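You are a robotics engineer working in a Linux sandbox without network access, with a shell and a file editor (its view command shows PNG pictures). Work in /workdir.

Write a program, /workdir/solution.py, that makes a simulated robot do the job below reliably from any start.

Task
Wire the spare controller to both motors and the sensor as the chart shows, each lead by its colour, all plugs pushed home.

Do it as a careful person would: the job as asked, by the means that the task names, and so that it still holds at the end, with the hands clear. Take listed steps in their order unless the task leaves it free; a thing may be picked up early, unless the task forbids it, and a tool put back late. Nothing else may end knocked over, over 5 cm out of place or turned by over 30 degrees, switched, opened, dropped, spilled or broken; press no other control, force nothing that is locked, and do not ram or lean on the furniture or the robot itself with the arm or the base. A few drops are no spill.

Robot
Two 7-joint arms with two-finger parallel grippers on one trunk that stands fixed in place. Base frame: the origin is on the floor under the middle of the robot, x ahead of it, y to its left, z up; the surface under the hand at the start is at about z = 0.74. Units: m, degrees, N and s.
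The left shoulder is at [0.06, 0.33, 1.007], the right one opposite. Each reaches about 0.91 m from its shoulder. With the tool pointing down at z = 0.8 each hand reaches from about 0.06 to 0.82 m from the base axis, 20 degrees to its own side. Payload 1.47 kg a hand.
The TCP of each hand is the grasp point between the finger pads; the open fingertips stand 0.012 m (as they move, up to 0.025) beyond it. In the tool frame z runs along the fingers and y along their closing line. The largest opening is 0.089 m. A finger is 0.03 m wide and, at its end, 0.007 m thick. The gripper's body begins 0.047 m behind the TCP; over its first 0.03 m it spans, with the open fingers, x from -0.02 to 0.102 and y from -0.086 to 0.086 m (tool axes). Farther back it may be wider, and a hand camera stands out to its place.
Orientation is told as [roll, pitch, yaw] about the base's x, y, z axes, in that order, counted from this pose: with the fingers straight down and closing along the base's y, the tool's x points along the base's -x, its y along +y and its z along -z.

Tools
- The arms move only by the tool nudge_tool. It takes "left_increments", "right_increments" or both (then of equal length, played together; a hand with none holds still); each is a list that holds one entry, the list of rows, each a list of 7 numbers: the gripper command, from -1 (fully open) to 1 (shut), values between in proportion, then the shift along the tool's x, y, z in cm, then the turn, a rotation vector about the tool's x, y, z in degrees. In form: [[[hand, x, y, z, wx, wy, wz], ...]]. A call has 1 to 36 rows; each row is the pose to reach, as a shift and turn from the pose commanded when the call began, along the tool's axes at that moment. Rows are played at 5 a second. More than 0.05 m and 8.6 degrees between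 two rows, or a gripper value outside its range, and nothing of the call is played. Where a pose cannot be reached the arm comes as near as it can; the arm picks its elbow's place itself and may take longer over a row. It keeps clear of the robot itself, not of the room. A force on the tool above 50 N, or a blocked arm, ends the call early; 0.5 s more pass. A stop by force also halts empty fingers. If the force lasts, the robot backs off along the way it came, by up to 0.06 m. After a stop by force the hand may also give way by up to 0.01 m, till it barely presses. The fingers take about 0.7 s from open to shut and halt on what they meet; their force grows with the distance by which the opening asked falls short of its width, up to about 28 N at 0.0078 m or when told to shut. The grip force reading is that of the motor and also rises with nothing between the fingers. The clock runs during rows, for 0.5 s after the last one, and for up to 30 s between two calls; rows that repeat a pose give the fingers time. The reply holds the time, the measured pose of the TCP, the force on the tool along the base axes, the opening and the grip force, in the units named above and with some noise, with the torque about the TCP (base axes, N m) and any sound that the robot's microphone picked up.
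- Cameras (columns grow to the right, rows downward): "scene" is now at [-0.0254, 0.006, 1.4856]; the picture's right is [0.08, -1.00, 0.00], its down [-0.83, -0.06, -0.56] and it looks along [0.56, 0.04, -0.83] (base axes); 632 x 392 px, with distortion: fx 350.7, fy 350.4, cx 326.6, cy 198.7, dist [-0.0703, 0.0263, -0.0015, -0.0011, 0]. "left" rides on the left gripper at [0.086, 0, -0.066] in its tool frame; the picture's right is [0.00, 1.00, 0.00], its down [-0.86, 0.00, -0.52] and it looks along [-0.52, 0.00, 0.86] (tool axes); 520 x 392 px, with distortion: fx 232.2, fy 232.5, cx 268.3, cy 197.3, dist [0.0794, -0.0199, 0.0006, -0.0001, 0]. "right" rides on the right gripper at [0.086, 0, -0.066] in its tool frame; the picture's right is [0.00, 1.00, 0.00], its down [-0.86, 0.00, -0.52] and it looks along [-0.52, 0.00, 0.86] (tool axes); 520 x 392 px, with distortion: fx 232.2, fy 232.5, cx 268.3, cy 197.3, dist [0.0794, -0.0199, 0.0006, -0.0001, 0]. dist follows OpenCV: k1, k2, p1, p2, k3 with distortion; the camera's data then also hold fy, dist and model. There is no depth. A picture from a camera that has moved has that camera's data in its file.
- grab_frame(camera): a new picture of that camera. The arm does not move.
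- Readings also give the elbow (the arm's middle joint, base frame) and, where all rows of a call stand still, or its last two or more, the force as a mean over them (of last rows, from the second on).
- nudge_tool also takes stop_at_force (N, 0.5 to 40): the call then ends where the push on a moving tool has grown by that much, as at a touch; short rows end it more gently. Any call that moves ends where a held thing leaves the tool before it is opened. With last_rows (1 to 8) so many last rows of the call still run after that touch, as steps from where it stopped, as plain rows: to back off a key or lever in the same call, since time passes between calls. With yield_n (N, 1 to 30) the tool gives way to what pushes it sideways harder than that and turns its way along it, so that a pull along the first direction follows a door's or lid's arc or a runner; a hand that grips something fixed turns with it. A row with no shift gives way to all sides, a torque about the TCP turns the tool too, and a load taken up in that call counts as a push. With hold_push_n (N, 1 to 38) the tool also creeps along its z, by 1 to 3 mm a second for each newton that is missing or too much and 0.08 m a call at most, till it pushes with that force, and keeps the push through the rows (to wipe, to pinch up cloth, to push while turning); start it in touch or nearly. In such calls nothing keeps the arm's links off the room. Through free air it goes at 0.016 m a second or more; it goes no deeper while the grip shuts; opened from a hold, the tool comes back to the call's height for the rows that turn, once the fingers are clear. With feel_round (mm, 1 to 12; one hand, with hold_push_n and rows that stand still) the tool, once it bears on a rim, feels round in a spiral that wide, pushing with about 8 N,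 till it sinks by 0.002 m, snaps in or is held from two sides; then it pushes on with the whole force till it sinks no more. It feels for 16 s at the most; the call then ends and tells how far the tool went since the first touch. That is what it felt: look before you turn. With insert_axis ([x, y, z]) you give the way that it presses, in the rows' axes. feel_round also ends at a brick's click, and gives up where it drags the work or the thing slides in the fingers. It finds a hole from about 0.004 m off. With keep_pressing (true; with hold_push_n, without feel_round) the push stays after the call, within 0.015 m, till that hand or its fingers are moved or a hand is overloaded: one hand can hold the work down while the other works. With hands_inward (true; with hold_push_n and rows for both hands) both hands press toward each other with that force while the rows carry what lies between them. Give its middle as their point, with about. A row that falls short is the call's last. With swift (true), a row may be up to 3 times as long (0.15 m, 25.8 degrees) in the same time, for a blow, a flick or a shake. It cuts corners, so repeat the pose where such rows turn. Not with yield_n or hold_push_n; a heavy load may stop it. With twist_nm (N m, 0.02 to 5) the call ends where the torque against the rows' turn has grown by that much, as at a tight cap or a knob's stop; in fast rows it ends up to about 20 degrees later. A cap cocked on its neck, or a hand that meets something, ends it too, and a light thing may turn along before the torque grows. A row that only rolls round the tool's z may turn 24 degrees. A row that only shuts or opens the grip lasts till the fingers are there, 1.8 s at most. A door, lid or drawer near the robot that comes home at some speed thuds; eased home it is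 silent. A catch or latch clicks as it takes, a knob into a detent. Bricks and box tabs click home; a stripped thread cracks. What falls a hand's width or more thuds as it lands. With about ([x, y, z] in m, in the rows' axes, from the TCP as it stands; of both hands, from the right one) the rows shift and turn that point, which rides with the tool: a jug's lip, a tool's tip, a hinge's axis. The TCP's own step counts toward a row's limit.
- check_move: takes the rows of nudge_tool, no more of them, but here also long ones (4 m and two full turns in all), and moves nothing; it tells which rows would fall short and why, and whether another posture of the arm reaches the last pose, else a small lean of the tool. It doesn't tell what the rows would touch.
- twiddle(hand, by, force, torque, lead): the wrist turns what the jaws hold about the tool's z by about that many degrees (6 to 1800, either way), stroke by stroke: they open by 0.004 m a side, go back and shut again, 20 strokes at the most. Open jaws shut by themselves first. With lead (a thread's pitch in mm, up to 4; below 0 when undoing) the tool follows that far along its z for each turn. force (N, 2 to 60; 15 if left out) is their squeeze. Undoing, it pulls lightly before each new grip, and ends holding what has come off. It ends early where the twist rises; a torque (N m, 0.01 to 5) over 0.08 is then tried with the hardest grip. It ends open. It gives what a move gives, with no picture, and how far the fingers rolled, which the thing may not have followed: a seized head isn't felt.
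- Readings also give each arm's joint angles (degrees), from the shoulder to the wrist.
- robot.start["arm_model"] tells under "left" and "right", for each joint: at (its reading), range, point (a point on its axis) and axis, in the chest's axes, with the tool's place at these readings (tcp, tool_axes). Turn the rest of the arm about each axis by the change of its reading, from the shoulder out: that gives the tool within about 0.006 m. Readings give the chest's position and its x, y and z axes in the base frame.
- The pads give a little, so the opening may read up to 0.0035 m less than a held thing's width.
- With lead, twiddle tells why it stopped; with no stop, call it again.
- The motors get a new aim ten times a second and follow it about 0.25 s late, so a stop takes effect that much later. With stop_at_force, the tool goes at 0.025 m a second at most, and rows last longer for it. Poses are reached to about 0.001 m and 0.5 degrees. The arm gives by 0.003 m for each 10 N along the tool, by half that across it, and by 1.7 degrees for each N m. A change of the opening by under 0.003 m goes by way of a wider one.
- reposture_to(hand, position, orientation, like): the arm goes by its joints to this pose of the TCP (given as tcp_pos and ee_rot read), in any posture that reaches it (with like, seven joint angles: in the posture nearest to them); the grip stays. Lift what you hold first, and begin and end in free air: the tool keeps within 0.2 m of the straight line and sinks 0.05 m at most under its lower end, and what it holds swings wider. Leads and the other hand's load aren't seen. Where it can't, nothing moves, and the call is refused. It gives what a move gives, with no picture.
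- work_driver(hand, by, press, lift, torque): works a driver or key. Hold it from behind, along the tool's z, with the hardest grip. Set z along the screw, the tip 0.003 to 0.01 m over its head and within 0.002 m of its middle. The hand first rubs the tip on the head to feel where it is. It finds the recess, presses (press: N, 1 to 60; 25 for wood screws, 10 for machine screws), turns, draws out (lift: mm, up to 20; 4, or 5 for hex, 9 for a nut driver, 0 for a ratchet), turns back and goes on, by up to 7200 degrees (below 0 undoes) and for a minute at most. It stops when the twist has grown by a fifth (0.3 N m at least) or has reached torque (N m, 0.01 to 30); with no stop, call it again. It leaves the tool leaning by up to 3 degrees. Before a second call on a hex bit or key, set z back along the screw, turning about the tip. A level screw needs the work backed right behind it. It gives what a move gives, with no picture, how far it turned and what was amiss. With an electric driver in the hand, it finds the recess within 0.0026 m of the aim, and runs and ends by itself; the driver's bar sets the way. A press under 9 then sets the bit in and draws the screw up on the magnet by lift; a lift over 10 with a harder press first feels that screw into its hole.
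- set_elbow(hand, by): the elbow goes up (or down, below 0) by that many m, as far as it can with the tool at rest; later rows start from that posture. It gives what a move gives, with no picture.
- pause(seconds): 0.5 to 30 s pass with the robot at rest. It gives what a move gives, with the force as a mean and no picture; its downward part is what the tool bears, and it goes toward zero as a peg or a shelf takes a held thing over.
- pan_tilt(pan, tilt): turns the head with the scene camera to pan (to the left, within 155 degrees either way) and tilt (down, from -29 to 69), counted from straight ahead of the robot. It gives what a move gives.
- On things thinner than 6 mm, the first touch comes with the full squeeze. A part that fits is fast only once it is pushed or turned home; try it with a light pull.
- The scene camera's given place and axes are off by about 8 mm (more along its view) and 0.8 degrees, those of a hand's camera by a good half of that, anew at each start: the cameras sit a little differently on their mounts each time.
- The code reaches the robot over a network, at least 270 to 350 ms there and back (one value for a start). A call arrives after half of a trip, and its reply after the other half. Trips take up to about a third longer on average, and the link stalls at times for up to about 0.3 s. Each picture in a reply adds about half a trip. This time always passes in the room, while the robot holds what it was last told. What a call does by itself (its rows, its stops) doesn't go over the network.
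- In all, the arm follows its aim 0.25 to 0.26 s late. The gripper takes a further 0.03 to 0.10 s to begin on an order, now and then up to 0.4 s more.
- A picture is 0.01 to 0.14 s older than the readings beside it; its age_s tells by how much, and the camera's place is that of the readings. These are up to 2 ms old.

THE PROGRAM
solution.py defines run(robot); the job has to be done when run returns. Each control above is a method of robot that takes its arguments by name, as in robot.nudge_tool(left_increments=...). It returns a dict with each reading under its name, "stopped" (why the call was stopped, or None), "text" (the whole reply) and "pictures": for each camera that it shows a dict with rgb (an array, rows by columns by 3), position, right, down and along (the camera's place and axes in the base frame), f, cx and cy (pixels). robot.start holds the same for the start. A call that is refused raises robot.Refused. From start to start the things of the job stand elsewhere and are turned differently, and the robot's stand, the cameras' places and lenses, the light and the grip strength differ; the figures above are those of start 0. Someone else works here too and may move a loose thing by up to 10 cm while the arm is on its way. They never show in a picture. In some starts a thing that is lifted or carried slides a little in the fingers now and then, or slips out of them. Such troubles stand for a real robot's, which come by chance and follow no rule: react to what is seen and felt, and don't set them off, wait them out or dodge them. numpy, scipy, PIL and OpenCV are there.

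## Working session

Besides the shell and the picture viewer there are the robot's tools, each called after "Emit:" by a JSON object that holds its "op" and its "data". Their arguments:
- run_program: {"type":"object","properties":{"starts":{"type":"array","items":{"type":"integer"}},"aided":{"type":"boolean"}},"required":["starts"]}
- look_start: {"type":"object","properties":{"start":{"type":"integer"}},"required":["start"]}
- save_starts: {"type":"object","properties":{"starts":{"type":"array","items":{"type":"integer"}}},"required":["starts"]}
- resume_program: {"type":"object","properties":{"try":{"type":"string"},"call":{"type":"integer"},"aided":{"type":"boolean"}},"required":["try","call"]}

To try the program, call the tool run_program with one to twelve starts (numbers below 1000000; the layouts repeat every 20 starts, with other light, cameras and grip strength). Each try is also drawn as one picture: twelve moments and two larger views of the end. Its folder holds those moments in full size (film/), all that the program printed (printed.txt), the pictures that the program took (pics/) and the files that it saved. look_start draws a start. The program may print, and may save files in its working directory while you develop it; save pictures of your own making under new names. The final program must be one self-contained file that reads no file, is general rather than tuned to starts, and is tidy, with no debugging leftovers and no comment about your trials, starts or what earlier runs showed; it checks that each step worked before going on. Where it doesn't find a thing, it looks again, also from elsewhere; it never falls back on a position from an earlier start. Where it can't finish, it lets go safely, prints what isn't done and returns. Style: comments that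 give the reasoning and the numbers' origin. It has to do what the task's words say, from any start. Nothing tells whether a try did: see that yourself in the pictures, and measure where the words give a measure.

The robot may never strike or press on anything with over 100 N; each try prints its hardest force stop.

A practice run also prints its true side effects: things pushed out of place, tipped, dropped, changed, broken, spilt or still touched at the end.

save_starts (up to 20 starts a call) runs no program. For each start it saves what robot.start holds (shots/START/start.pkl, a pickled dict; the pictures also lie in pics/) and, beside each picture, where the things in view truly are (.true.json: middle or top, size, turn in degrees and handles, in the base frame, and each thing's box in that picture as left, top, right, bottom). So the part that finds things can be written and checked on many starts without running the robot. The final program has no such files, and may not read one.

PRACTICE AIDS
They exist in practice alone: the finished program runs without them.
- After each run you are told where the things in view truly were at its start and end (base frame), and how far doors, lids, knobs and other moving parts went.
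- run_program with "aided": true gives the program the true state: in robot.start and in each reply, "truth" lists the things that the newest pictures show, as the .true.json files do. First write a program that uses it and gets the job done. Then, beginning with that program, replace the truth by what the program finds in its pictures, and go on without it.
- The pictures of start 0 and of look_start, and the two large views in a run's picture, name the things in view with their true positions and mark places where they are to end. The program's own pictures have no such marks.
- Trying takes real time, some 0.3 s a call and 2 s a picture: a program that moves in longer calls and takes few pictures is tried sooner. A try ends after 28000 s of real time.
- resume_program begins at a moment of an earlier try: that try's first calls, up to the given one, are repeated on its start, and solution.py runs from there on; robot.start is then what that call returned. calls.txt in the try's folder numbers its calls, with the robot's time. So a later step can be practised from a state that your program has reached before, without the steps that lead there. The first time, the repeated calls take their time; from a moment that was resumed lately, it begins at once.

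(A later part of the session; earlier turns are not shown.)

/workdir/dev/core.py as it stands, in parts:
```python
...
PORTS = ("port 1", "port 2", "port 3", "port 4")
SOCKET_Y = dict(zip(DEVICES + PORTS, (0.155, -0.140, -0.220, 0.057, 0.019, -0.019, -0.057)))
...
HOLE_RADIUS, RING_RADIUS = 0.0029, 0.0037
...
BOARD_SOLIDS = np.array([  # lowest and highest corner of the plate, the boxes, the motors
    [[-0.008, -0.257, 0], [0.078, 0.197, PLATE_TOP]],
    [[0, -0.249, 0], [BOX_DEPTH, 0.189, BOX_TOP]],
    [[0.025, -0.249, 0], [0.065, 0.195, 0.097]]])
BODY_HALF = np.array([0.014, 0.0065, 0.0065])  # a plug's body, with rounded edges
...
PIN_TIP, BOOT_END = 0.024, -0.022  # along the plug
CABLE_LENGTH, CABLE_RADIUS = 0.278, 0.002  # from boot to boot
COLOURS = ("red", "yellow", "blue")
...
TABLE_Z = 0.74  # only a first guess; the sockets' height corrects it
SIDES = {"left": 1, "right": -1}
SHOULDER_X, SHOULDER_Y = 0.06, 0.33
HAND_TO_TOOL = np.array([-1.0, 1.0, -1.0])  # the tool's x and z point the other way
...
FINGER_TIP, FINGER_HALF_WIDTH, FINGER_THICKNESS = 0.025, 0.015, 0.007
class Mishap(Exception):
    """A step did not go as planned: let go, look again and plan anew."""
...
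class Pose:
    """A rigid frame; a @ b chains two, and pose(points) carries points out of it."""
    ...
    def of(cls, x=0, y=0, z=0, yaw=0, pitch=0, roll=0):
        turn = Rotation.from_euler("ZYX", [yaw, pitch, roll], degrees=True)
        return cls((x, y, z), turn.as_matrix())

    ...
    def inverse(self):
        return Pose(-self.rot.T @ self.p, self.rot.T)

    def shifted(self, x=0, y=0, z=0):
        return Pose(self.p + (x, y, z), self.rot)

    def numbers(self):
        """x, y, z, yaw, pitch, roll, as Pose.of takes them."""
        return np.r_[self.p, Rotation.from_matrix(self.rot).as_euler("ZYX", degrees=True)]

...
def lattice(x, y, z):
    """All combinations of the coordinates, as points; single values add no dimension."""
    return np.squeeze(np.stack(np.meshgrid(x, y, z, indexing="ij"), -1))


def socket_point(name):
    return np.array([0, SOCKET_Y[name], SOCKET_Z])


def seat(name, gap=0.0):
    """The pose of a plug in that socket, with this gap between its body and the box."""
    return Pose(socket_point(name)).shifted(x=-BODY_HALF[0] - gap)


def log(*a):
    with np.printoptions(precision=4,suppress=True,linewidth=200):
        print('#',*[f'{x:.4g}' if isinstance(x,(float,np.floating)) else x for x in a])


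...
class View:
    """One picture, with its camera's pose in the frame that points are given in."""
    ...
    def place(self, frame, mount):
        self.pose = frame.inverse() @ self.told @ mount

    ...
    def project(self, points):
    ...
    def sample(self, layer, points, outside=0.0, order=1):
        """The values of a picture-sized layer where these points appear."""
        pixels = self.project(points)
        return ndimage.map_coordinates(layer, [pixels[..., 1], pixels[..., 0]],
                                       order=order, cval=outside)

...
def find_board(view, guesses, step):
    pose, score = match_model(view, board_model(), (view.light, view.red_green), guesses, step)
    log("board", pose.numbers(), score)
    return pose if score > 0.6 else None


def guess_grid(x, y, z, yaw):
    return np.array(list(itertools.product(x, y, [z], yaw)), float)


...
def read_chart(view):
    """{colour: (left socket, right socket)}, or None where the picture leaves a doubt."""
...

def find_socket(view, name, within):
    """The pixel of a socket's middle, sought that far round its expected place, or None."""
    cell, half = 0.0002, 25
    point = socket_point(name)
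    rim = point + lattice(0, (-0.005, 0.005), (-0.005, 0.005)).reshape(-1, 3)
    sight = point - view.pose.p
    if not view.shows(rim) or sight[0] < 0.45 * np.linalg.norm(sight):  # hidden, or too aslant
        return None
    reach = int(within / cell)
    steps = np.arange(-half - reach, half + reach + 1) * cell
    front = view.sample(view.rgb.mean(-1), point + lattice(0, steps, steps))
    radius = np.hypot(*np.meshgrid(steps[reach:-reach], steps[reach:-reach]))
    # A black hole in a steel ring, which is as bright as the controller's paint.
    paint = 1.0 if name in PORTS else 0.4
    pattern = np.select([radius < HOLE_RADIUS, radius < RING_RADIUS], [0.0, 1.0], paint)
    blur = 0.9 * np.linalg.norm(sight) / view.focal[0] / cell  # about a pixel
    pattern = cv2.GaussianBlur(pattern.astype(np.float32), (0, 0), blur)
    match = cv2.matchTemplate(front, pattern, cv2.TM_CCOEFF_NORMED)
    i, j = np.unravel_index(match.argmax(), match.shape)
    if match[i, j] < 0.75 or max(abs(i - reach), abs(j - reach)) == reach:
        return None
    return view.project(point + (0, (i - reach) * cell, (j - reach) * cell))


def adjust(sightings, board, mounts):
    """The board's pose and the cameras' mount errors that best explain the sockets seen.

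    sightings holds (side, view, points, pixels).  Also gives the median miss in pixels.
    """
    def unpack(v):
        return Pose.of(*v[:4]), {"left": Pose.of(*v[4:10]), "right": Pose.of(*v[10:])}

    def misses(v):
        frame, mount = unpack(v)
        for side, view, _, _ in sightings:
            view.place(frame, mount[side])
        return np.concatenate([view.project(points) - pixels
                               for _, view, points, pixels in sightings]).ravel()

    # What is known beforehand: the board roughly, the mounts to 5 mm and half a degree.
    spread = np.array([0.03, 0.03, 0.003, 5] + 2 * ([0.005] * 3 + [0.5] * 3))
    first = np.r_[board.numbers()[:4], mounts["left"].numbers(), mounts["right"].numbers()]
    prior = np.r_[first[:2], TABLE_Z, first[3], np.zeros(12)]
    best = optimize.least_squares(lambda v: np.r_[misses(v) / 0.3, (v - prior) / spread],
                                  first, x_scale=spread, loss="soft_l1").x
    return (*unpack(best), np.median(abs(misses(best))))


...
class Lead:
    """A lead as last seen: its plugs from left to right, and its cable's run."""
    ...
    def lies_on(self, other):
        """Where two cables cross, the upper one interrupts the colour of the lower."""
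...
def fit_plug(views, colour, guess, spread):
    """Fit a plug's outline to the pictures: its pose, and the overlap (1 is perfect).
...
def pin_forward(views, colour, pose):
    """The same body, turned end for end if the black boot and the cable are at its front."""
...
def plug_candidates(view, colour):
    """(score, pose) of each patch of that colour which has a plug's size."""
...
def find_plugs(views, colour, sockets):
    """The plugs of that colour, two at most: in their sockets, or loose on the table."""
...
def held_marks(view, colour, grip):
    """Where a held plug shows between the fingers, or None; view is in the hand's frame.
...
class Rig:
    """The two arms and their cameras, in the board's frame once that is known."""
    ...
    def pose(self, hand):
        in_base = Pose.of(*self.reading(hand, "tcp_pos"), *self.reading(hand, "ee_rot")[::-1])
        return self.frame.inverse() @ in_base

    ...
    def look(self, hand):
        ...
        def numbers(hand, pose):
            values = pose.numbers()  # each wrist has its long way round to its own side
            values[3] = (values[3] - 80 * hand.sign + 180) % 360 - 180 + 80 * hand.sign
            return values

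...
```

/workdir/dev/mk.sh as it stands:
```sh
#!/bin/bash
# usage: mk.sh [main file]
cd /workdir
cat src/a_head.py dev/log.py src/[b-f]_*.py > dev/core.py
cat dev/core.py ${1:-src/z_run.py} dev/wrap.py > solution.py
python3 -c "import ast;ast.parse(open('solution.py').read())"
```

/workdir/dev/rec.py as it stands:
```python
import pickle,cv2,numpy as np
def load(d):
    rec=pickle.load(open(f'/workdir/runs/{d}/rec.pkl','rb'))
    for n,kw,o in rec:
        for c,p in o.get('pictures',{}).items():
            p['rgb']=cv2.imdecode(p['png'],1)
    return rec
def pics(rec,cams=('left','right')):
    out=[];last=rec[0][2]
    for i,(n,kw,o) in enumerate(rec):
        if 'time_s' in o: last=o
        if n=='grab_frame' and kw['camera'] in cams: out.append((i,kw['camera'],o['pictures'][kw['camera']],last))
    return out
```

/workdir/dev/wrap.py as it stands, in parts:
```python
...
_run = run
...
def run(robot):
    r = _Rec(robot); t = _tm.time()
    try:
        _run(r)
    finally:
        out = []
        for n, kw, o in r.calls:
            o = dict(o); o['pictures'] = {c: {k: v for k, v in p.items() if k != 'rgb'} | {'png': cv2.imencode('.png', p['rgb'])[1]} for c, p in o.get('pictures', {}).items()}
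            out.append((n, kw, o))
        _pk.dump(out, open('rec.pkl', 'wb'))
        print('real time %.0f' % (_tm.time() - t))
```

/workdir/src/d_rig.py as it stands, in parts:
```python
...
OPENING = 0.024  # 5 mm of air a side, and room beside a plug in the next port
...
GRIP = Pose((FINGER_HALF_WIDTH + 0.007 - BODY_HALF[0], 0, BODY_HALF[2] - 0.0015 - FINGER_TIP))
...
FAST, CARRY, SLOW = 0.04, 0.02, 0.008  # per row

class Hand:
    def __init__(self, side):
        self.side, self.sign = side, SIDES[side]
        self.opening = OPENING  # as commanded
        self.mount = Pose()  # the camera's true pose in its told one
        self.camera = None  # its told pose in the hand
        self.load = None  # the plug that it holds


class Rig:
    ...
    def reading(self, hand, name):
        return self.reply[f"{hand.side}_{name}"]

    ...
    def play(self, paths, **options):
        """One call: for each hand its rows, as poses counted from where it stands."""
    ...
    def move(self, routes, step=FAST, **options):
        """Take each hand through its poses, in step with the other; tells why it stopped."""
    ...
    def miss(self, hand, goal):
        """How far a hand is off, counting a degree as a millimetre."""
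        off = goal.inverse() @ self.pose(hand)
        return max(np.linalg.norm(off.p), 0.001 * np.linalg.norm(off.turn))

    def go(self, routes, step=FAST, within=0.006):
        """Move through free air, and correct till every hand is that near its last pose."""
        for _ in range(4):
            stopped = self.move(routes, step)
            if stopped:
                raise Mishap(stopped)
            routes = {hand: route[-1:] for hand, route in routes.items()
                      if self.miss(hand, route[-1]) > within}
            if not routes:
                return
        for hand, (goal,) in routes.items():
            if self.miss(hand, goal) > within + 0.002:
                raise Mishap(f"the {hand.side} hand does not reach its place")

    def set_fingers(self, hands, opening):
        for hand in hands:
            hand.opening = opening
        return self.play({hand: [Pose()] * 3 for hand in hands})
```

```bash
cd /workdir; python3 - <<'E'
s=open('src/b_view.py').read()
a=s.index('def find_socket('); b=s.index('def adjust(')
new='''def socket_match(view, name, steps):
    """How much the board's front looks like a socket, at these steps round its place."""
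    cell, sight = steps[1] - steps[0], socket_point(name) - view.pose.p
    wall = socket_point(name) + lattice(0, steps, steps)
    near = steps[abs(steps) < 0.0051]
    radius = np.hypot(*np.meshgrid(near, near))
    # A black hole in a steel ring, which is as bright as the controller's paint.
    paint = 1.0 if name in PORTS else 0.4
    pattern = np.select([radius < HOLE_RADIUS, radius < RING_RADIUS], [0.0, 1.0], paint)
    blur = 0.9 * np.linalg.norm(sight) / view.focal[0] / cell  # about a pixel
    pattern = cv2.GaussianBlur(pattern.astype(np.float32), (0, 0), blur)
    match = cv2.matchTemplate(view.sample(view.rgb.mean(-1), wall), pattern, cv2.TM_CCOEFF_NORMED)
    shown = ndimage.minimum_filter(view.sample(view.unhidden, wall), len(near)) > 0.99
    square_enough = sight[0] > 0.45 * np.linalg.norm(sight)
    return np.pad(match, len(near) // 2) * shown * square_enough


def find_sockets(view, within):
    """{name: pixel} of the sockets that show; the camera's place may be that far off.

    One socket looks like the next, so they vote together on where the camera stands.
    """
    cell = 0.00025
    reach = round((within + 0.012) / cell)
    steps = np.arange(-reach, reach + 1) * cell
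    slack = np.arange(-within, within, 0.001)
    shifts = lattice(slack, slack, slack / 2).reshape(-1, 3)
    matches, cells, votes = {}, {}, -np.linalg.norm(shifts, axis=1)
    for name in SOCKET_Y:
        rays = socket_point(name) + shifts - view.pose.p
        on_wall = view.pose.p - rays * view.pose.p[0] / rays[:, :1] - socket_point(name)
        matches[name], cells[name] = socket_match(view, name, steps), on_wall[:, 1:] / cell + reach
        support = ndimage.maximum_filter(np.maximum(matches[name] - 0.6, 0), 9)
        votes += ndimage.map_coordinates(support, cells[name].T, order=0)
    pixels = {}
    for name, match in matches.items():
        off = np.indices(match.shape) - cells[name][votes.argmax(), :, None, None]
        match = match * (np.hypot(*off) * cell < 0.0025)
        i, j = np.unravel_index(match.argmax(), match.shape)
        if match[i, j] > 0.75 and match[i - 1:i + 2, j - 1:j + 2].all():  # a whole peak
            pixels[name] = view.project(socket_point(name) + (0, steps[i], steps[j]))
    return pixels if len(pixels) > 2 else {}


'''
open('src/b_view.py','w').write(s[:a]+new+s[b:])
E
bash dev/mk.sh dev/exp1.py
cat > /tmp/a.py <<'E'
import sys,time; sys.path.insert(0,'dev')
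from rec import *; import core
from core import *
class Fake:
    def __init__(s): s.start=None
    def grab_frame(s,camera): return {'pictures':{camera:s.p}}
for d,fr in (('006_start13',Pose.of(0.5517,-0.0166,0.74)),('006_start9',Pose.of(0.473,-0.0803,0.74,0.28)),('006_start0',Pose.of(0.575,0.02,0.74,1)),('006_start4',Pose.of(0.5,0.095,0.74,-1))):
    P=pics(load(d))[:10]; f=Fake(); rig=Rig(f); rig.frame=fr; S=[]
    for i,c,p,o in P:
        f.p=p; rig.reply=o; h=getattr(rig,c); v=rig.look(h); t=time.time()
        seen=find_sockets(v,0.008 if any(s[0]==c for s in S) else 0.028); print(d,i,c,list(seen),round(time.time()-t,2))
        if seen: S.append((c,v,[socket_point(n) for n in seen],list(seen.values())))
        if c=='right':
            rig.frame,m,miss=adjust(S,rig.frame,{h.side:h.mount for h in rig.hands})
            for h in rig.hands: h.mount=m[h.side]
            log(rig.frame.numbers()[:4],m['left'].numbers(),m['right'].numbers(),miss)
E
python3 /tmp/a.py
```

```text
006_start13 4 left ['WINCH', 'CATCH', 'port 1', 'port 2', 'port 3', 'port 4'] 0.2
006_start13 5 right ['CATCH', 'SENSOR', 'port 1', 'port 2', 'port 3', 'port 4'] 0.19
# [ 0.5612 -0.0198  0.7374  0.221 ] [ 0.0021  0.0024 -0.0001 -0.2251 -0.2368 -0.0941] [-0.002   0.0014 -0.007   0.2073  0.3707 -0.0751] 0.05586
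006_start13 7 left ['port 1', 'port 2', 'port 3', 'port 4'] 0.05
006_start13 8 right ['SENSOR', 'port 1', 'port 2', 'port 3'] 0.05
# [ 0.5619 -0.0181  0.738   0.1769] [ 0.0037  0.0053 -0.0001 -0.1816 -0.2185  0.3258] [ 0.      0.0003 -0.0065  0.2361  0.3439 -0.5254] 0.086
006_start13 10 left ['WINCH', 'port 2', 'port 3', 'port 4'] 0.05
006_start13 11 right ['CATCH', 'SENSOR', 'port 2', 'port 3', 'port 4'] 0.05
# [ 0.5606 -0.0199  0.7417  0.186 ] [ 0.0015  0.0064 -0.0037 -0.2007 -0.1473  0.2384] [-0.0019  0.0024 -0.01    0.2696  0.3994 -0.3795] 0.08656
006_start13 13 left ['WINCH', 'CATCH', 'port 4'] 0.05
006_start13 14 right ['CATCH', 'port 2', 'port 3', 'port 4'] 0.05
# [ 0.5608 -0.0199  0.7418  0.1985] [ 0.0015  0.0064 -0.0035 -0.201  -0.1689  0.1911] [-0.0021  0.0026 -0.0098  0.2653  0.4083 -0.3944] 0.1044
006_start13 16 left ['port 2', 'port 3', 'port 4'] 0.05
006_start13 17 right ['CATCH', 'SENSOR', 'port 2', 'port 3', 'port 4'] 0.05
# [ 0.561  -0.0199  0.7411  0.1186] [ 0.0011  0.0054 -0.0031 -0.1435 -0.0846 -0.0014] [-0.0019  0.0017 -0.0093  0.2969  0.359  -0.494 ] 0.1335
006_start9 4 left ['WINCH', 'port 1', 'port 2', 'port 3', 'port 4'] 0.18
006_start9 5 right ['CATCH', 'port 2', 'port 3', 'port 4'] 0.18
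# [ 0.4576 -0.0709  0.7427 -0.348 ] [ 0.0047 -0.0015  0.0019 -0.2097 -0.0235  0.0635] [-0.0054 -0.0022  0.003  -0.1136 -0.3981  0.0859] 0.04638
006_start9 7 left ['port 1', 'port 2', 'port 3', 'port 4'] 0.05
006_start9 8 right ['SENSOR', 'port 1', 'port 2', 'port 3'] 0.05
# [ 0.4597 -0.071   0.7426  0.2256] [ 0.0032  0.0001  0.0026 -0.6427  0.3442  0.2746] [-0.007  -0.0001  0.0057 -0.5905 -0.0012 -0.0742] 0.05412
006_start9 13 left ['WINCH', 'port 1', 'port 2', 'port 3', 'port 4'] 0.05
006_start9 14 right ['CATCH', 'SENSOR', 'port 2', 'port 3', 'port 4'] 0.05
# [ 0.4607 -0.0696  0.7409  0.1806] [ 0.0043  0.0006  0.0045 -0.5792  0.414   0.484 ] [-0.0058  0.0001  0.0071 -0.5189 -0.0005  0.1123] 0.06068
006_start0 4 left ['WINCH', 'CATCH', 'port 2', 'port 3', 'port 4'] 0.17
006_start0 5 right ['CATCH', 'port 1', 'port 2', 'port 3', 'port 4'] 0.17
# [0.566  0.0314 0.7403 0.3839] [-0.0007  0.0003  0.0059  0.1292 -0.0242  0.0034] [ 0.0004 -0.0007 -0.0038 -0.4103 -0.0287  0.0173] 0.02364
006_start0 7 left ['port 1', 'port 2', 'port 3', 'port 4'] 0.05
006_start0 8 right ['SENSOR', 'port 1', 'port 2', 'port 3'] 0.05
# [0.5613 0.0319 0.7405 0.1661] [ 0.0008 -0.0025  0.0031  0.2924 -0.2484  0.0736] [ 0.0011 -0.0042 -0.0073 -0.286  -0.061   0.0482] 0.04979
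006_start0 10 left ['WINCH', 'port 1', 'port 2', 'port 3', 'port 4'] 0.05
006_start0 11 right ['CATCH', 'SENSOR', 'port 2', 'port 3', 'port 4'] 0.05
# [0.5607 0.0318 0.7408 0.0266] [ 0.0013 -0.0017  0.0026  0.4209 -0.3584  0.2491] [ 0.0015 -0.0054 -0.0083 -0.192  -0.1828 -0.148 ] 0.07353
006_start0 13 left ['WINCH', 'CATCH', 'port 3', 'port 4'] 0.05
006_start0 14 right ['CATCH', 'port 2', 'port 3', 'port 4'] 0.05
# [0.5609 0.0312 0.7404 0.0342] [ 0.0006 -0.0022  0.0029  0.4243 -0.3199  0.172 ] [ 0.0009 -0.0061 -0.0078 -0.2298 -0.1901 -0.2694] 0.08778
006_start0 16 left ['WINCH', 'port 2', 'port 3', 'port 4'] 0.05
006_start0 17 right ['CATCH', 'SENSOR', 'port 3', 'port 4'] 0.05
# [0.5613 0.0313 0.7401 0.0411] [ 0.0007 -0.0023  0.0034  0.3944 -0.3335  0.1838] [ 0.0007 -0.0062 -0.0073 -0.1942 -0.1268 -0.2634] 0.1402
006_start4 4 left ['WINCH', 'port 1', 'port 2', 'port 3', 'port 4'] 0.17
006_start4 5 right ['port 1', 'port 2', 'port 3', 'port 4'] 0.17
# [ 0.5057  0.0793  0.7403 -0.19  ] [-0.0017  0.0008  0.0021 -0.3689  0.0162 -0.0244] [ 0.0021 -0.0015 -0.0016  0.3344  0.0854  0.0509] 0.04606
006_start4 7 left ['port 1', 'port 2', 'port 3', 'port 4'] 0.05
006_start4 8 right ['SENSOR', 'port 1', 'port 2', 'port 3'] 0.05
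# [ 0.5112  0.0806  0.7417 -0.0001] [-0.0006  0.0058  0.0046 -0.4916  0.087   0.0243] [0.0034 0.0043 0.0016 0.136  0.1488 0.1308] 0.07236
006_start4 10 left ['WINCH', 'port 1', 'port 2', 'port 3', 'port 4'] 0.05
006_start4 11 right ['CATCH', 'SENSOR', 'port 2', 'port 3', 'port 4'] 0.05
# [0.5119 0.0812 0.7415 0.0387] [-0.0008  0.0064  0.0051 -0.5418  0.257   0.0969] [0.0036 0.005  0.0024 0.1582 0.217  0.2115] 0.0942
006_start4 13 left ['WINCH', 'CATCH', 'port 3', 'port 4'] 0.05
006_start4 14 right ['CATCH', 'port 2', 'port 3', 'port 4'] 0.05
# [0.5121 0.0811 0.7412 0.1131] [-0.0009  0.0057  0.0053 -0.6267  0.256  -0.0436] [0.0034 0.0046 0.0029 0.1242 0.2465 0.1378] 0.08936
006_start4 16 left [] 0.05
006_start4 17 right ['CATCH', 'SENSOR', 'port 3', 'port 4'] 0.05
# [0.512  0.0811 0.7416 0.0453] [-0.0007  0.0061  0.005  -0.5925  0.205   0.0096] [0.0033 0.0049 0.0025 0.1321 0.2373 0.1866] 0.1049
```

```bash
cd /workdir; cat > src/e_plan.py <<'E'
# ------------------------------------------------------------------------- planning

GRIPPER_SOLIDS = np.array([  # fingertips, shanks, knuckles, body, camera; at OPENING
    [[-0.015, -0.019, -0.025], [0.015, 0.019, -0.012]],
    [[-0.016, -0.032, -0.012], [0.016, 0.032, 0.015]],
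    [[-0.020, -0.050, 0.015], [0.020, 0.050, 0.047]],
    [[-0.038, -0.063, 0.065], [0.038, 0.063, 0.200]],
    [[-0.102, -0.045, 0.047], [0.020, 0.045, 0.120]]])
GRIPPER_POINTS = np.concatenate([lattice(*np.linspace(low, high, 4).T).reshape(-1, 3)
                                 for low, high in GRIPPER_SOLIDS])
# Where the open fingertips come down beside a plug, in the plug's frame.
FINGER_PRINTS = lattice(np.linspace(-FINGER_HALF_WIDTH, FINGER_HALF_WIDTH, 11) - GRIP.p[0],
                        np.outer((-1, 1), np.linspace(0.011, 0.019, 5)).ravel(), 0).reshape(-1, 3)
PLUG_SOLID = np.array([[[BOOT_END, -BODY_HALF[1], -BODY_HALF[2]], [PIN_TIP, *BODY_HALF[1:]]]])
LOOK = Pose.of(0.02, 0, 0.075, 0, 15)  # from a grasp, to see the plug from nearly above
BACK_ROW = (-0.15, -0.165, -0.18)  # x of plugs laid aside: behind the wired leads' loops


def clearance(points, solids):
    """The least distance from any of the points to any of the boxes."""
    points = points[:, None]
    outside = np.maximum(np.maximum(solids[:, 0] - points, points - solids[:, 1]), 0)
    return np.linalg.norm(outside, axis=-1).min()


def hands_clearance(one, other):
    between = one.inverse() @ other
    return min(clearance(frame(GRIPPER_POINTS), GRIPPER_SOLIDS)
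               for frame in (between, between.inverse()))


def grasp_pose(plug_pose, tip_height=0.0015):
    """Where a hand takes a plug.  A roll is left out: the closing fingers right it."""
    x, y, z, yaw, pitch, _ = plug_pose.numbers()
    grasp = Pose.of(x, y, z, yaw, np.clip(pitch, -20, 20)) @ GRIP.inverse()
    return grasp.shifted(z=max(0, tip_height - grasp(GRIPPER_POINTS)[:, 2].min()))


def loop_between(one, other):
    """Where the cable comes to lie behind two plugs: a cubic arc of the cable's length."""
    t = np.linspace(0, 1, 60)[:, None]
    for handle in np.arange(0.0, 0.2, 0.004):
        a, b = one([(BOOT_END, 0, 0), (BOOT_END - handle, 0, 0)])
        d, c = other([(BOOT_END, 0, 0), (BOOT_END - handle, 0, 0)])
        arc = (1 - t) ** 3 * a + 3 * (1 - t) ** 2 * t * b + 3 * (1 - t) * t ** 2 * c + t ** 3 * d
        if np.linalg.norm(np.diff(arc, axis=0), axis=1).sum() > CABLE_LENGTH:
            break
    return arc


def plan_distance(points, others):
    """The least distance between two sets of points, seen from above."""
    return min((cdist(points[:, :2], np.atleast_2d(other)[:, :2]).min() for other in others),
               default=np.inf)


def in_the_way(lead, leads, sockets):
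    """The wholly loose leads to be laid aside before this one is wired, lowest first.

    They are those on top of it, those with a plug where its loop will fall, and
    whatever lies on these in turn, which may be the lead itself.
    """
    loop = loop_between(*map(seat, sockets))[:, :2].astype(np.float32)
    movable = [other for other in leads if len(other.loose) == 2]
    blocking = [other for other in movable if other is not lead and (other.lies_on(lead) or any(
        cv2.pointPolygonTest(loop, plug.pose.p[:2], True) > -0.02 for plug in other.loose))]
    for lower in blocking:
        blocking += [other for other in movable if other not in blocking and other.lies_on(lower)]
    return blocking


def crowding(poses, lead, leads, wanted=None):
    """How bad it is to lay plugs of a lead down at these poses; 1 weighs as a metre's carry.

    Plugs must be easy to pick up again, and the loop must not bury a plug or the
    wanted lead.  Crossing another cable only settles which lead is lifted first.
    """
    def nearness(points, others, enough):
        return max(0.0, 1 - plan_distance(points, others) / enough)

    others = [other for other in leads if other is not lead]
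    plugs = [plug.pose(((BOOT_END, 0, 0), (0, 0, 0), (PIN_TIP, 0, 0)))
             for other in others for plug in other.plugs]
    prints = np.concatenate([pose(np.r_[FINGER_PRINTS, PLUG_SOLID[0]]) for pose in poses])
    cost = 8 * nearness(prints, plugs, 0.025) + 4 * nearness(prints, [o.cable for o in others], 0.014)
    if len(poses) == 2:
        loop = loop_between(*poses)
        cost += 2 * nearness(loop, plugs, 0.025)
        cost += sum((4 if other is wanted else 0.5) * nearness(loop, [other.cable], 0.02)
                    for other in others if other.loose)
    return cost


E
cat > src/f_job.py <<'E'
# -------------------------------------------------------------------------- the job

CARRY_Z, FREE_Z = 0.08, 0.12  # of a carried plug; of an empty hand on its way


class Job(Rig):
    def __init__(self, robot):
        super().__init__(robot)
        self.wiring, self.leads, self.views = None, [], []

    # ---- looking

    def head_views(self):
        """Pictures from the head: as it stands, then turned to one side and the other."""
        yield self.picture("scene")
        for pan, tilt in ((0, 52), (-20, 55), (20, 55), (0, 42), (0, 65)):
            self.reply = self.robot.pan_tilt(pan=pan, tilt=tilt)
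            yield self.picture("scene")

    def study(self):
        """Find the board and read the chart, with the hands drawn out of the line of sight."""
        self.frame = Pose()
        self.move({hand: [Pose((0.33, 0.42 * hand.sign, TABLE_Z + 0.3))] for hand in self.hands})
        guesses = guess_grid(np.arange(0.3, 0.8, 0.015), np.arange(-0.4, 0.4, 0.015), TABLE_Z,
                             np.arange(-40, 41, 8))
        board = None
        for picture in self.head_views():
            board = board or find_board(View(picture), guesses, 0.015)
            self.wiring = board and read_chart(View(picture, board))
            if self.wiring:
                self.frame = board
                return
        raise Mishap("the chart cannot be read" if board else "the board is not to be seen")

    def calibrate(self):
        """Fix the board and both cameras' mounts from the sockets, seen from five sides."""
        stands = ((-0.075, 0.15, 0, -12, 0), (-0.06, 0.09, 25, -15, -12), (-0.04, 0.085, 0, -30, 0),
                  (-0.06, 0.09, -25, -15, 12), (-0.05, 0.08, 0, 0, 0))
        sightings = []
        for x, z, *turn in stands:
            self.roughly({hand: [Pose.of(x, 0.115 * hand.sign - 0.02, z, *turn)]
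                          for hand in self.hands})
            for hand in self.hands:
                view = self.look(hand)
                known = any(side == hand.side for side, *_ in sightings)
                seen = find_sockets(view, 0.008 if known else 0.028)
                log("sockets", hand.side, list(seen))
                if seen:
                    sightings.append((hand.side, view, [socket_point(name) for name in seen],
                                      list(seen.values())))
            if sightings:
                self.frame, mounts, miss = adjust(
                    sightings, self.frame, {hand.side: hand.mount for hand in self.hands})
                log("adjust", self.frame.numbers()[:4], mounts["left"].numbers(), mounts["right"].numbers(), miss)
                for hand in self.hands:
                    hand.mount = mounts[hand.side]
        sides = [side for side, *_ in sightings]
        if min(sides.count(side) for side in SIDES) < 3 or miss > 0.6:
            raise Mishap("the sockets do not show well enough")

    def survey(self):
        """See all three leads from above with both hands; from elsewhere if need be."""
        self.views = []
        for x, y in ((0, 0), (-0.03, -0.14), (0.03, 0.12)):
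            # Pitched 20 degrees, a camera has the whole strip of table beside its fingers.
            self.roughly({hand: [Pose.of(x - 0.045, y + 0.1 * hand.sign - 0.04, 0.22, 0, 20)]
                          for hand in self.hands})
            self.views += [self.look(hand) for hand in self.hands]
            found = [find_plugs(self.views, colour, self.wiring[colour]) for colour in COLOURS]
            if all(len(plugs) == 2 for plugs in found):
                self.leads = [Lead(plugs, min(self.views, key=lambda view: np.linalg.norm(
                    2 * view.pose.p - plugs[0].boot - plugs[1].boot))) for plugs in found]
                return
        raise Mishap("not all plugs are to be seen")

    def on_table(self, pose):
        """Whether the last survey showed wood all round this place."""
        around = np.arange(-0.03, 0.031, 0.005)
        points = pose.p * (1, 1, 0) + lattice(around, around, 0)
        return np.max([view.sample(view.wood * view.unhidden, points) for view in self.views], 0).mean() > 0.7

    # ---- moving about

    def reaches(self, hand, pose):
        """By check_move, a hand that points down gets 0.68 m from its shoulder, and turns
        from the arm's line by 35 degrees inward and by over 250 outward."""
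        in_base = self.frame @ pose
        x, y = in_base.p[:2] - (SHOULDER_X, SHOULDER_Y * hand.sign)
        outward = hand.sign * (in_base.yaw - np.degrees(np.arctan2(y, x)))
        return 0.17 < np.hypot(x, y) < 0.68 and (outward + 35) % 360 < 35 + 250

    def can_take(self, hand, plug):
        grasp = grasp_pose(plug.pose)
        points = grasp(GRIPPER_POINTS)
        others = [other for lead in self.leads for other in lead.plugs if other is not plug]
        return (self.reaches(hand, grasp) and clearance(points, BOARD_SOLIDS) > 0.002
                and all(clearance(other.pose.inverse()(plug.pose(FINGER_PRINTS)), PLUG_SOLID) > 0
                        for other in others))

    def travel(self, hand, goal):
        """Take an empty hand to goal above everything, with the other hand out of its way."""
        other, here = self.other(hand), self.pose(hand)
        routes = {hand: [pose.shifted(z=max(0, FREE_Z - pose.p[2])) for pose in (here, goal)]}
        if not other.load:
            aside = max(other.sign * self.pose(other).p[1], other.sign * goal.p[1] + 0.27)
            self.roughly({other: [Pose((-0.1, other.sign * aside, 0.2))]})
        if np.linalg.norm((goal.p - here.p)[:2]) < 0.03:
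            routes[hand].clear()
        routes[hand].append(goal)
        self.go(routes)

    def make_room(self, holder, grasp):
        """Shift the hand with a plug as little as will let the other hand make this grasp.

        Tells whether it moved, for then the cable may have moved the other plug.
        """
        here = self.pose(holder)
        level = Pose.of(yaw=here.yaw)

        def fits(pose, margin):
            apart = pose.p - grasp.p
            # Midway to where the hands stand side by side, they must be clear as well.
            midway = Pose.of(*(apart + (0, 0.163 * holder.sign, 0)) / 2, pose.yaw / 2)
            return (holder.sign * apart[1] > 0.1 and np.linalg.norm(apart) < CABLE_LENGTH - 0.03
                    and self.reaches(holder, pose)
                    and hands_clearance(pose, grasp) > margin
                    and hands_clearance(pose, grasp @ LOOK) > margin
                    and hands_clearance(midway, Pose.of(yaw=grasp.yaw / 2)) > 0.015
                    and clearance(pose(GRIPPER_POINTS), BOARD_SOLIDS) > 0.01
                    and clearance((pose @ GRIP)(PLUG_SOLID[0]), BOARD_SOLIDS) > 0.004)

        if fits(here, 0.018):
            return False
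        steps = np.arange(-0.3, 0.301, 0.01)
        for shift in sorted(lattice(steps, steps, 0).reshape(-1, 3), key=np.linalg.norm):
            if fits(level.shifted(*(here.p + shift)), 0.032):
                self.go({holder: [level.shifted(*(here.p + shift))]}, SLOW)
                return True
        raise Mishap("there is no room for both hands")

    # ---- handling a plug

    def relocate(self, view, plug, within):
        """Find a loose plug again, at most that far from where it was."""
        guesses = [guess for _, guess in plug_candidates(view, plug.colour)
                   if np.linalg.norm((guess.p - plug.pose.p)[:2]) < within]
        fits = [fit_plug([view], plug.colour, guess, (0.01, 0.01, 0.001, 30, 2, 2)) for guess in guesses]
        pose, overlap = max(fits, key=lambda fit: fit[1], default=(None, 0))
        log("again", pose and pose.numbers(), overlap)
        if overlap < 0.55:
            raise Mishap(f"the {plug.colour} plug is no longer where it was")
        plug.pose = pin_forward([view], plug.colour, Pose.of(*pose.p[:2], BODY_HALF[2], pose.yaw))

    def approach(self, hand, plug):
        """Bring the open fingers over a plug; gives the picture taken from above it."""
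        other = self.other(hand)
        if other.load:
            self.make_room(other, grasp_pose(plug.pose))
        for _ in range(5):
            self.travel(hand, grasp_pose(plug.pose) @ LOOK)
            above = self.look(hand)
            if not plug.socket:
                self.relocate(above, plug, 0.08 if other.load else 0.015)
            if other.load and self.make_room(other, grasp_pose(plug.pose)):
                continue
            if not self.can_take(hand, plug):
                break
            self.go({hand: [grasp_pose(plug.pose).shifted(z=0.024)]}, CARRY, within=0.0015)
            pose, overlap = fit_plug([above, self.look(hand)], plug.colour, plug.pose,
                                     (0.01, 0.01, 0.004, 30, 10, 10))
            x, y, z, yaw, pitch, _ = pose.numbers()
            log("near", (self.frame @ pose @ Pose((0.001, 0, 0))).numbers(), overlap)
            if overlap > 0.6:
                # The two pictures give height to 1.5 mm and pitch to 4 degrees: flat is likelier.
                flat = z < BODY_HALF[2] + 0.002 and abs(pitch) < 6
                plug.pose = Pose.of(x, y, BODY_HALF[2], yaw) if flat else Pose.of(x, y, z, yaw, pitch)
                if plug.socket:
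                    plug.pose = seat(plug.socket, -BODY_HALF[0] - x)
                return above
        raise Mishap(f"the {hand.side} hand cannot get at the {plug.colour} plug")

    def pick(self, hand, plug):
        above = self.approach(hand, plug)
        # With a cable under a finger, grip the plug higher than the cable is thick.
        prints = plug.pose(FINGER_PRINTS) * (1, 1, 0) + (0, 0, CABLE_RADIUS)
        cable_beside = np.sum(above.sample(sum(above.part.values()), prints) > 0.5) > 2
        grasp = grasp_pose(plug.pose, 0.0015 + 2 * CABLE_RADIUS * cable_beside)
        log("beside", cable_beside)
        if self.miss(hand, grasp.shifted(z=self.pose(hand).p[2] - grasp.p[2])) > 0.002:
            self.go({hand: [grasp.shifted(z=0.02)]}, SLOW, within=0.0015)
        if self.move({hand: [grasp]}, 0.004, stop_at_force=4):
            if self.pose(hand).p[2] > grasp.p[2] + 0.0035:
                raise Mishap(f"the fingers meet something at the {plug.colour} plug")
            self.play({hand: [Pose((0, 0, 0.0015))] * 2})
        self.set_fingers([hand], 0)
        hand.load = Load(plug, self.pose(hand).inverse() @ plug.pose)
        if abs(self.reading(hand, "grip_width") - 2 * BODY_HALF[1]) > 0.0018:
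            raise Mishap(f"the fingers did not close on the {plug.colour} plug alone")
        self.check_grip(hand)
        if not plug.socket:
            self.go({hand: [self.pose(hand).shifted(z=0.03)]}, SLOW)

    def check_grip(self, hand):
        load, view = hand.load, self.look(hand)
        view.pose = hand.camera @ hand.mount
        seen = held_marks(view, load.plug.colour, load.first_grip)
        log("marks", hand.side, seen, load.first_grip.numbers())
        if seen is None:
            raise Mishap(f"the {load.plug.colour} plug does not show in the fingers")
        if load.marks is None:
            load.marks = seen[0]
        load.grip = Pose((load.first_grip.p[0], seen[1], load.first_grip.p[2]), load.first_grip.rot)

    def carry(self, places, run_up):
        """Carry the held plugs to these poses, ending forward and down so that the loop trails."""
        routes = {}
        for hand, place in places.items():
            here, goal = self.pose(hand), place @ hand.load.grip.inverse()
            lifted, behind = (pose.shifted(z=CARRY_Z - GRIP.p[2] - pose.p[2])
                              for pose in (here, goal.shifted(x=-run_up)))
            routes[hand] = [lifted.shifted(x=min(0, -0.06 - here.p[0])), behind, goal]
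        self.go(routes, CARRY)

    def lay_down(self, places):
        self.carry({hand: place.shifted(z=0.008) for hand, place in places.items()}, 0.06)
        self.move({hand: [place @ hand.load.grip.inverse()] for hand, place in places.items()},
                  0.002, stop_at_force=3)
        self.release(list(places))

    def release(self, hands):
        for hand in hands:
            hand.load = None
        self.set_fingers(hands, OPENING)
        self.roughly({hand: [self.pose(hand).shifted(x=-0.002, z=0.02),
                             self.pose(hand).shifted(x=-0.01, z=max(0.02, FREE_Z - self.pose(hand).p[2]))]
                      for hand in hands}, CARRY)

    def plug_in(self, hand, socket):
        load = hand.load
        self.check_grip(hand)
        self.go({hand: [seat(socket, 0.014) @ load.grip.inverse()]}, SLOW, within=0.001)
        axis = (load.grip.rot[:, 0] * HAND_TO_TOOL).tolist()
        self.play({hand: [Pose()] * 10}, hold_push_n=15, feel_round=4, insert_axis=axis)
        gap = seat(socket).p[0] - (self.pose(hand) @ load.grip).p[0]
        log("gap", socket, gap, (self.pose(hand) @ load.grip).p - seat(socket).p)
        if gap > 0.003:
            raise Mishap(f"the {load.plug.colour} plug does not go into {socket}")
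        self.play({hand: [Pose()] * 8}, yield_n=1)
        self.play({hand: [Pose((-0.0003 * (i + 1), 0, 0)) for i in range(14)]}, stop_at_force=3)
        self.play({hand: [Pose((0.001 * (i + 1), 0, 0)) for i in range(12)]}, stop_at_force=12)
        self.play({hand: [Pose()] * 8}, yield_n=1)
        self.check_grip(hand)
        load.plug.socket, load.plug.pose = socket, seat(socket)
        self.release([hand])

    # ---- handling a lead

    def take_lead(self, lead):
        """A plug in each hand.  The hand that reaches across goes first, and then makes room."""
        pairs = list(zip(self.hands, lead.plugs))
        middle = self.frame((lead.plugs[0].pose.p + lead.plugs[1].pose.p) / 2)
        for hand, plug in pairs if middle[1] < 0 else pairs[::-1]:
            self.pick(hand, plug)

    def free_places(self, hands, lead, rows, wanted=None):
        """The best poses on the table for the plugs of a lead in these hands."""
        origin = np.mean([self.pose(hand).p for hand in hands], 0)
        options = []
        for x, y, span in itertools.product(rows, np.arange(-0.35, 0.25, 0.01),
                                            (0.17, 0.2) if len(hands) == 2 else (0,)):
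            places = {hand: Pose((x, y + hand.sign * span / 2, BODY_HALF[2])) for hand in hands}
            if all(self.reaches(hand, place) and self.reaches(hand, place.shifted(x=-0.07))
                   and self.on_table(place) for hand, place in places.items()):
                cost = crowding(list(places.values()), lead, self.leads, wanted)
                options.append((cost + np.hypot(x - origin[0], y - origin[1]) + span, places))
        if not options:
            raise Mishap("there is no free place on the table")
        log("place", min(option[0] for option in options))
        return min(options, key=lambda option: option[0])[1]

    def lay_aside(self, lead, wanted):
        self.take_lead(lead)
        self.lay_down(self.free_places(self.hands, lead, BACK_ROW, wanted))

    def wire(self, lead):
        self.take_lead(lead)
        sockets = dict(zip(self.hands, self.wiring[lead.colour]))
        self.carry({hand: seat(socket, 0.022) for hand, socket in sockets.items()}, 0.05)
        for hand, socket in sockets.items():
            self.plug_in(hand, socket)

    def work(self):
        self.study()
        self.calibrate()
        for _ in range(8):
            self.survey()
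            waiting = {lead: in_the_way(lead, self.leads, self.wiring[lead.colour])
                       for lead in self.leads if lead.loose}
            log("STATE", {lead.colour: [other.colour for other in waiting[lead]] for lead in waiting})
            if not waiting:
                return
            lead = min(waiting, key=lambda lead: len(waiting[lead]))
            if waiting[lead]:
                self.lay_aside(min(waiting[lead], key=lambda lower: sum(
                    other.lies_on(lower) for other in waiting if other is not lower)), lead)
            else:
                self.wire(lead)


E
cat > src/z_run.py <<'E'
def run(robot):
    Job(robot).work()
E
python3 - <<'E'
s=open('/workdir/src/d_rig.py').read()
s=s.replace('''class Hand:
''','''class Load:
    """A plug in the fingers: grip is its pose in the hand, first_grip that when taken."""

    def __init__(self, plug, grip):
        x, _, z, _, pitch, _ = grip.numbers()  # closing centres it and squares it up
        self.plug, self.marks = plug, None
        self.grip = self.first_grip = Pose.of(x, 0, z, 0, pitch)


class Hand:
''')
s=s.replace('''    def go(self, routes, step=FAST, within=0.006):
        """Move through free air, and correct till every hand is that near its last pose."""
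        for _ in range(4):
            stopped = self.move(routes, step)
            if stopped:
                raise Mishap(stopped)
''','''    def roughly(self, routes, step=FAST):
        """Move through free air, as near to the poses as the arms can."""
        stopped = self.move(routes, step)
        if stopped:
            raise Mishap(stopped)

    def go(self, routes, step=FAST, within=0.006):
        """Move through free air, and correct till every hand is that near its last pose."""
        for _ in range(4):
            self.roughly(routes, step)
''')
open('/workdir/src/d_rig.py','w').write(s)
E
python3 - <<'E'
s=open('/workdir/dev/wrap.py').read()
s=s.replace('''        _run(r)
    finally:''','''        _run(r)
    except Exception:
        print('CRASH', _tb.format_exc())
    finally:''')
open('/workdir/dev/wrap.py','w').write(s)
E
bash dev/mk.sh
```

```text
(no output)
```

Emit:
{"op": "run_program", "data": {"starts": [0,9,13], "aided": true}}

```text
start 0: the simulator could not run this start; take another

start 9: the simulator could not run this start; take another

start 13: the simulator could not run this start; take another
```

```bash
cd /workdir; ls runs; python3 -c "
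import importlib.util as u
s=u.spec_from_file_location('s','solution.py'); m=u.module_from_spec(s); s.loader.exec_module(m); print(m.run)"; df -h /workdir | tail -1; free -g | head -2
```

```text
002_start1
003_start0
004_start0
005_start0
006_start0
006_start13
006_start4
006_start9
007_start0
007_start13
007_start9
<function run at 0x7f7159359760>
/dev/vda        252G  1.6G   80G   2% /
               total        used        free      shared  buff/cache   available
Mem:               3           0           3           0           0           3
```

Emit:
{"op": "run_program", "data": {"starts": [20], "aided": true}}

```text
start 20: the program ran to its end; ended at 311 s after 183 calls; force stops 0; side effects: none; picture: runs/008_start20/film.png
truly, at the start (base frame, m): yellow lead middle [0.378, -0.189, 0.743]; yellow plug middle [0.456, -0.118, 0.746], turned -82.0 degrees; yellow plug middle [0.472, -0.237, 0.746], turned -82.0 degrees; red lead middle [0.399, 0.129, 0.743]; red plug middle [0.455, 0.217, 0.746], turned -67.0 degrees; red plug middle [0.502, 0.107, 0.746], turned -67.0 degrees; blue lead middle [0.381, 0.0, 0.743]; blue plug middle [0.463, 0.066, 0.746], turned -86.0 degrees; blue plug middle [0.472, -0.053, 0.746], turned -86.0 degrees; blue thumb nut middle [0.567, 0.435, 0.747], turned -90.0 degrees
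truly, at the end (base frame, m): yellow lead middle [0.468, 0.098, 0.77]; yellow plug middle [0.548, 0.185, 0.779], turned -90.0 degrees; yellow plug middle [0.548, 0.011, 0.779], turned -90.0 degrees; red lead middle [0.473, -0.011, 0.767]; red plug middle [0.548, 0.087, 0.778], turned -90.0 degrees; red plug middle [0.548, -0.11, 0.777], turned -90.0 degrees; blue lead middle [0.467, -0.108, 0.768]; blue plug middle [0.548, -0.027, 0.779], turned -90.0 degrees; blue plug middle [0.548, -0.19, 0.778], turned -90.0 degrees; wiring chart middle [0.81, -0.021, 0.873], turned -88.0 degrees; blue thumb nut middle [0.567, 0.435, 0.747], turned -90.0 degrees; counterweight disc middle [0.652, 0.431, 0.744], turned -90.0 degrees
, -0.8708, -0.9314]), np.float64(-0.0011767982038336045)) [ 0.0076  0.     -0.0223  0.     -0.1297  0.    ]
171 nudge  t=282.9 R[0.5257 -0.1891 0.8008][0.2 0.2 0.0]F[0.3 1.5 0.1]w0.0127  T:b[0.533 -0.189 0.778]/0/99
172 nudge  t=284.2 R[0.5269 -0.1901 0.7998][-0.4 0.3 0.0]F[-0.1 1.1 -0.1]w0.0127  T:b[0.534 -0.19 0.778]/0/99
173 nudge hold_push_n=15 feel_round=4 insert_axis=[-0.9999974379376206, 0.0, -0.0022636515179023466] t=294.1 R[0.5435 -0.1896 0.8012][-0.4 7.4 0.0]F[-7.97 0.28 -0.99]w0.0127 the right tool went since the first touch: [0.0091, 0.0, 0.0033]|heard: snap|stopped in row 10 (right hand): it sank and bears again, or is held from two sides; the commanded pose is now the measured one T:b[0.548 -0.027 0.779]/0/88 b[0.548 -0.19 0.778]/0/90
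# gap SENSOR -0.0001716 [ 0.0002 -0.0004  0.0006]
174 nudge yield_n=1 t=296.5 R[0.5435 -0.1896 0.8012][-0.4 7.3 0.0]F[-0.09 0.08 0.08]w0.0127 
175 nudge stop_at_force=3 t=299.1 R[0.5434 -0.1896 0.8012][-0.4 7.3 0.0]F[0.3 0.5 0.3]w0.0127 stopped in row 9 (right hand): the force on the tool changed by as much as was asked; the commanded pose now lies on the row's line, as far along as the tool got
176 nudge stop_at_force=12 t=301.0 R[0.5436 -0.1896 0.8013][-0.5 7.5 -0.1]F[-0.1 -0.5 -0.7]w0.0127 stopped in row 6 (right hand): the force on the tool changed by as much as was asked; the commanded pose now lies on the row's line, as far along as the tool got
177 nudge yield_n=1 t=303.4 R[0.5436 -0.1896 0.8013][-0.5 7.5 -0.1]F[-0.26 -0.03 -0.11]w0.0127 
178 grab_ camera=right
# marks right (array([-0.6388, -0.8716, -0.9307]), np.float64(-0.0009075224267041882)) [ 0.0076  0.     -0.0223  0.     -0.1297  0.    ]
179 nudge  t=305.5 R[0.5435 -0.1896 0.8012][-0.5 7.5 -0.1]F[-0.2 -0.11 0.02]w0.024 
180 nudge  t=307.5 R[0.5346 -0.189 0.8601][-0.5 7.5 -0.1]F[0.6 -0.4 0.1]w0.024 
181 nudge  t=309.5 L[0.5163 0.09 0.9645][-0.2 20.1 -0.3]F[-0.2 0.2 -0.9]w0.0239 R[0.5137 -0.1125 0.9625][0.2 19.7 0.0]F[-1.0 -0.9 -1.1]w0.024 
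182 grab_ camera=left
183 grab_ camera=right
#   seat port 1 [-0.0144  0.0572  0.0373  0.0024  0.162   2.7977] 0.8995
#   seat CATCH [-0.0129 -0.1399  0.037  -0.2485 -0.0785 -5.584 ] 0.9374
#   seat WINCH [ -0.012    0.1553   0.0371  -0.164    0.0187 -13.0797] 0.9223
#   seat port 3 [-0.0141 -0.019   0.0373  0.0851  0.06    0.2317] 0.9019
#   seat port 4 [-0.0138 -0.0572  0.0375 -0.023   0.1477 -3.5045] 0.8843
#   seat SENSOR [ -0.0115  -0.2203   0.0371  -0.0788   0.0422 -14.7803] 0.9286
# STATE {}
real time 375
```

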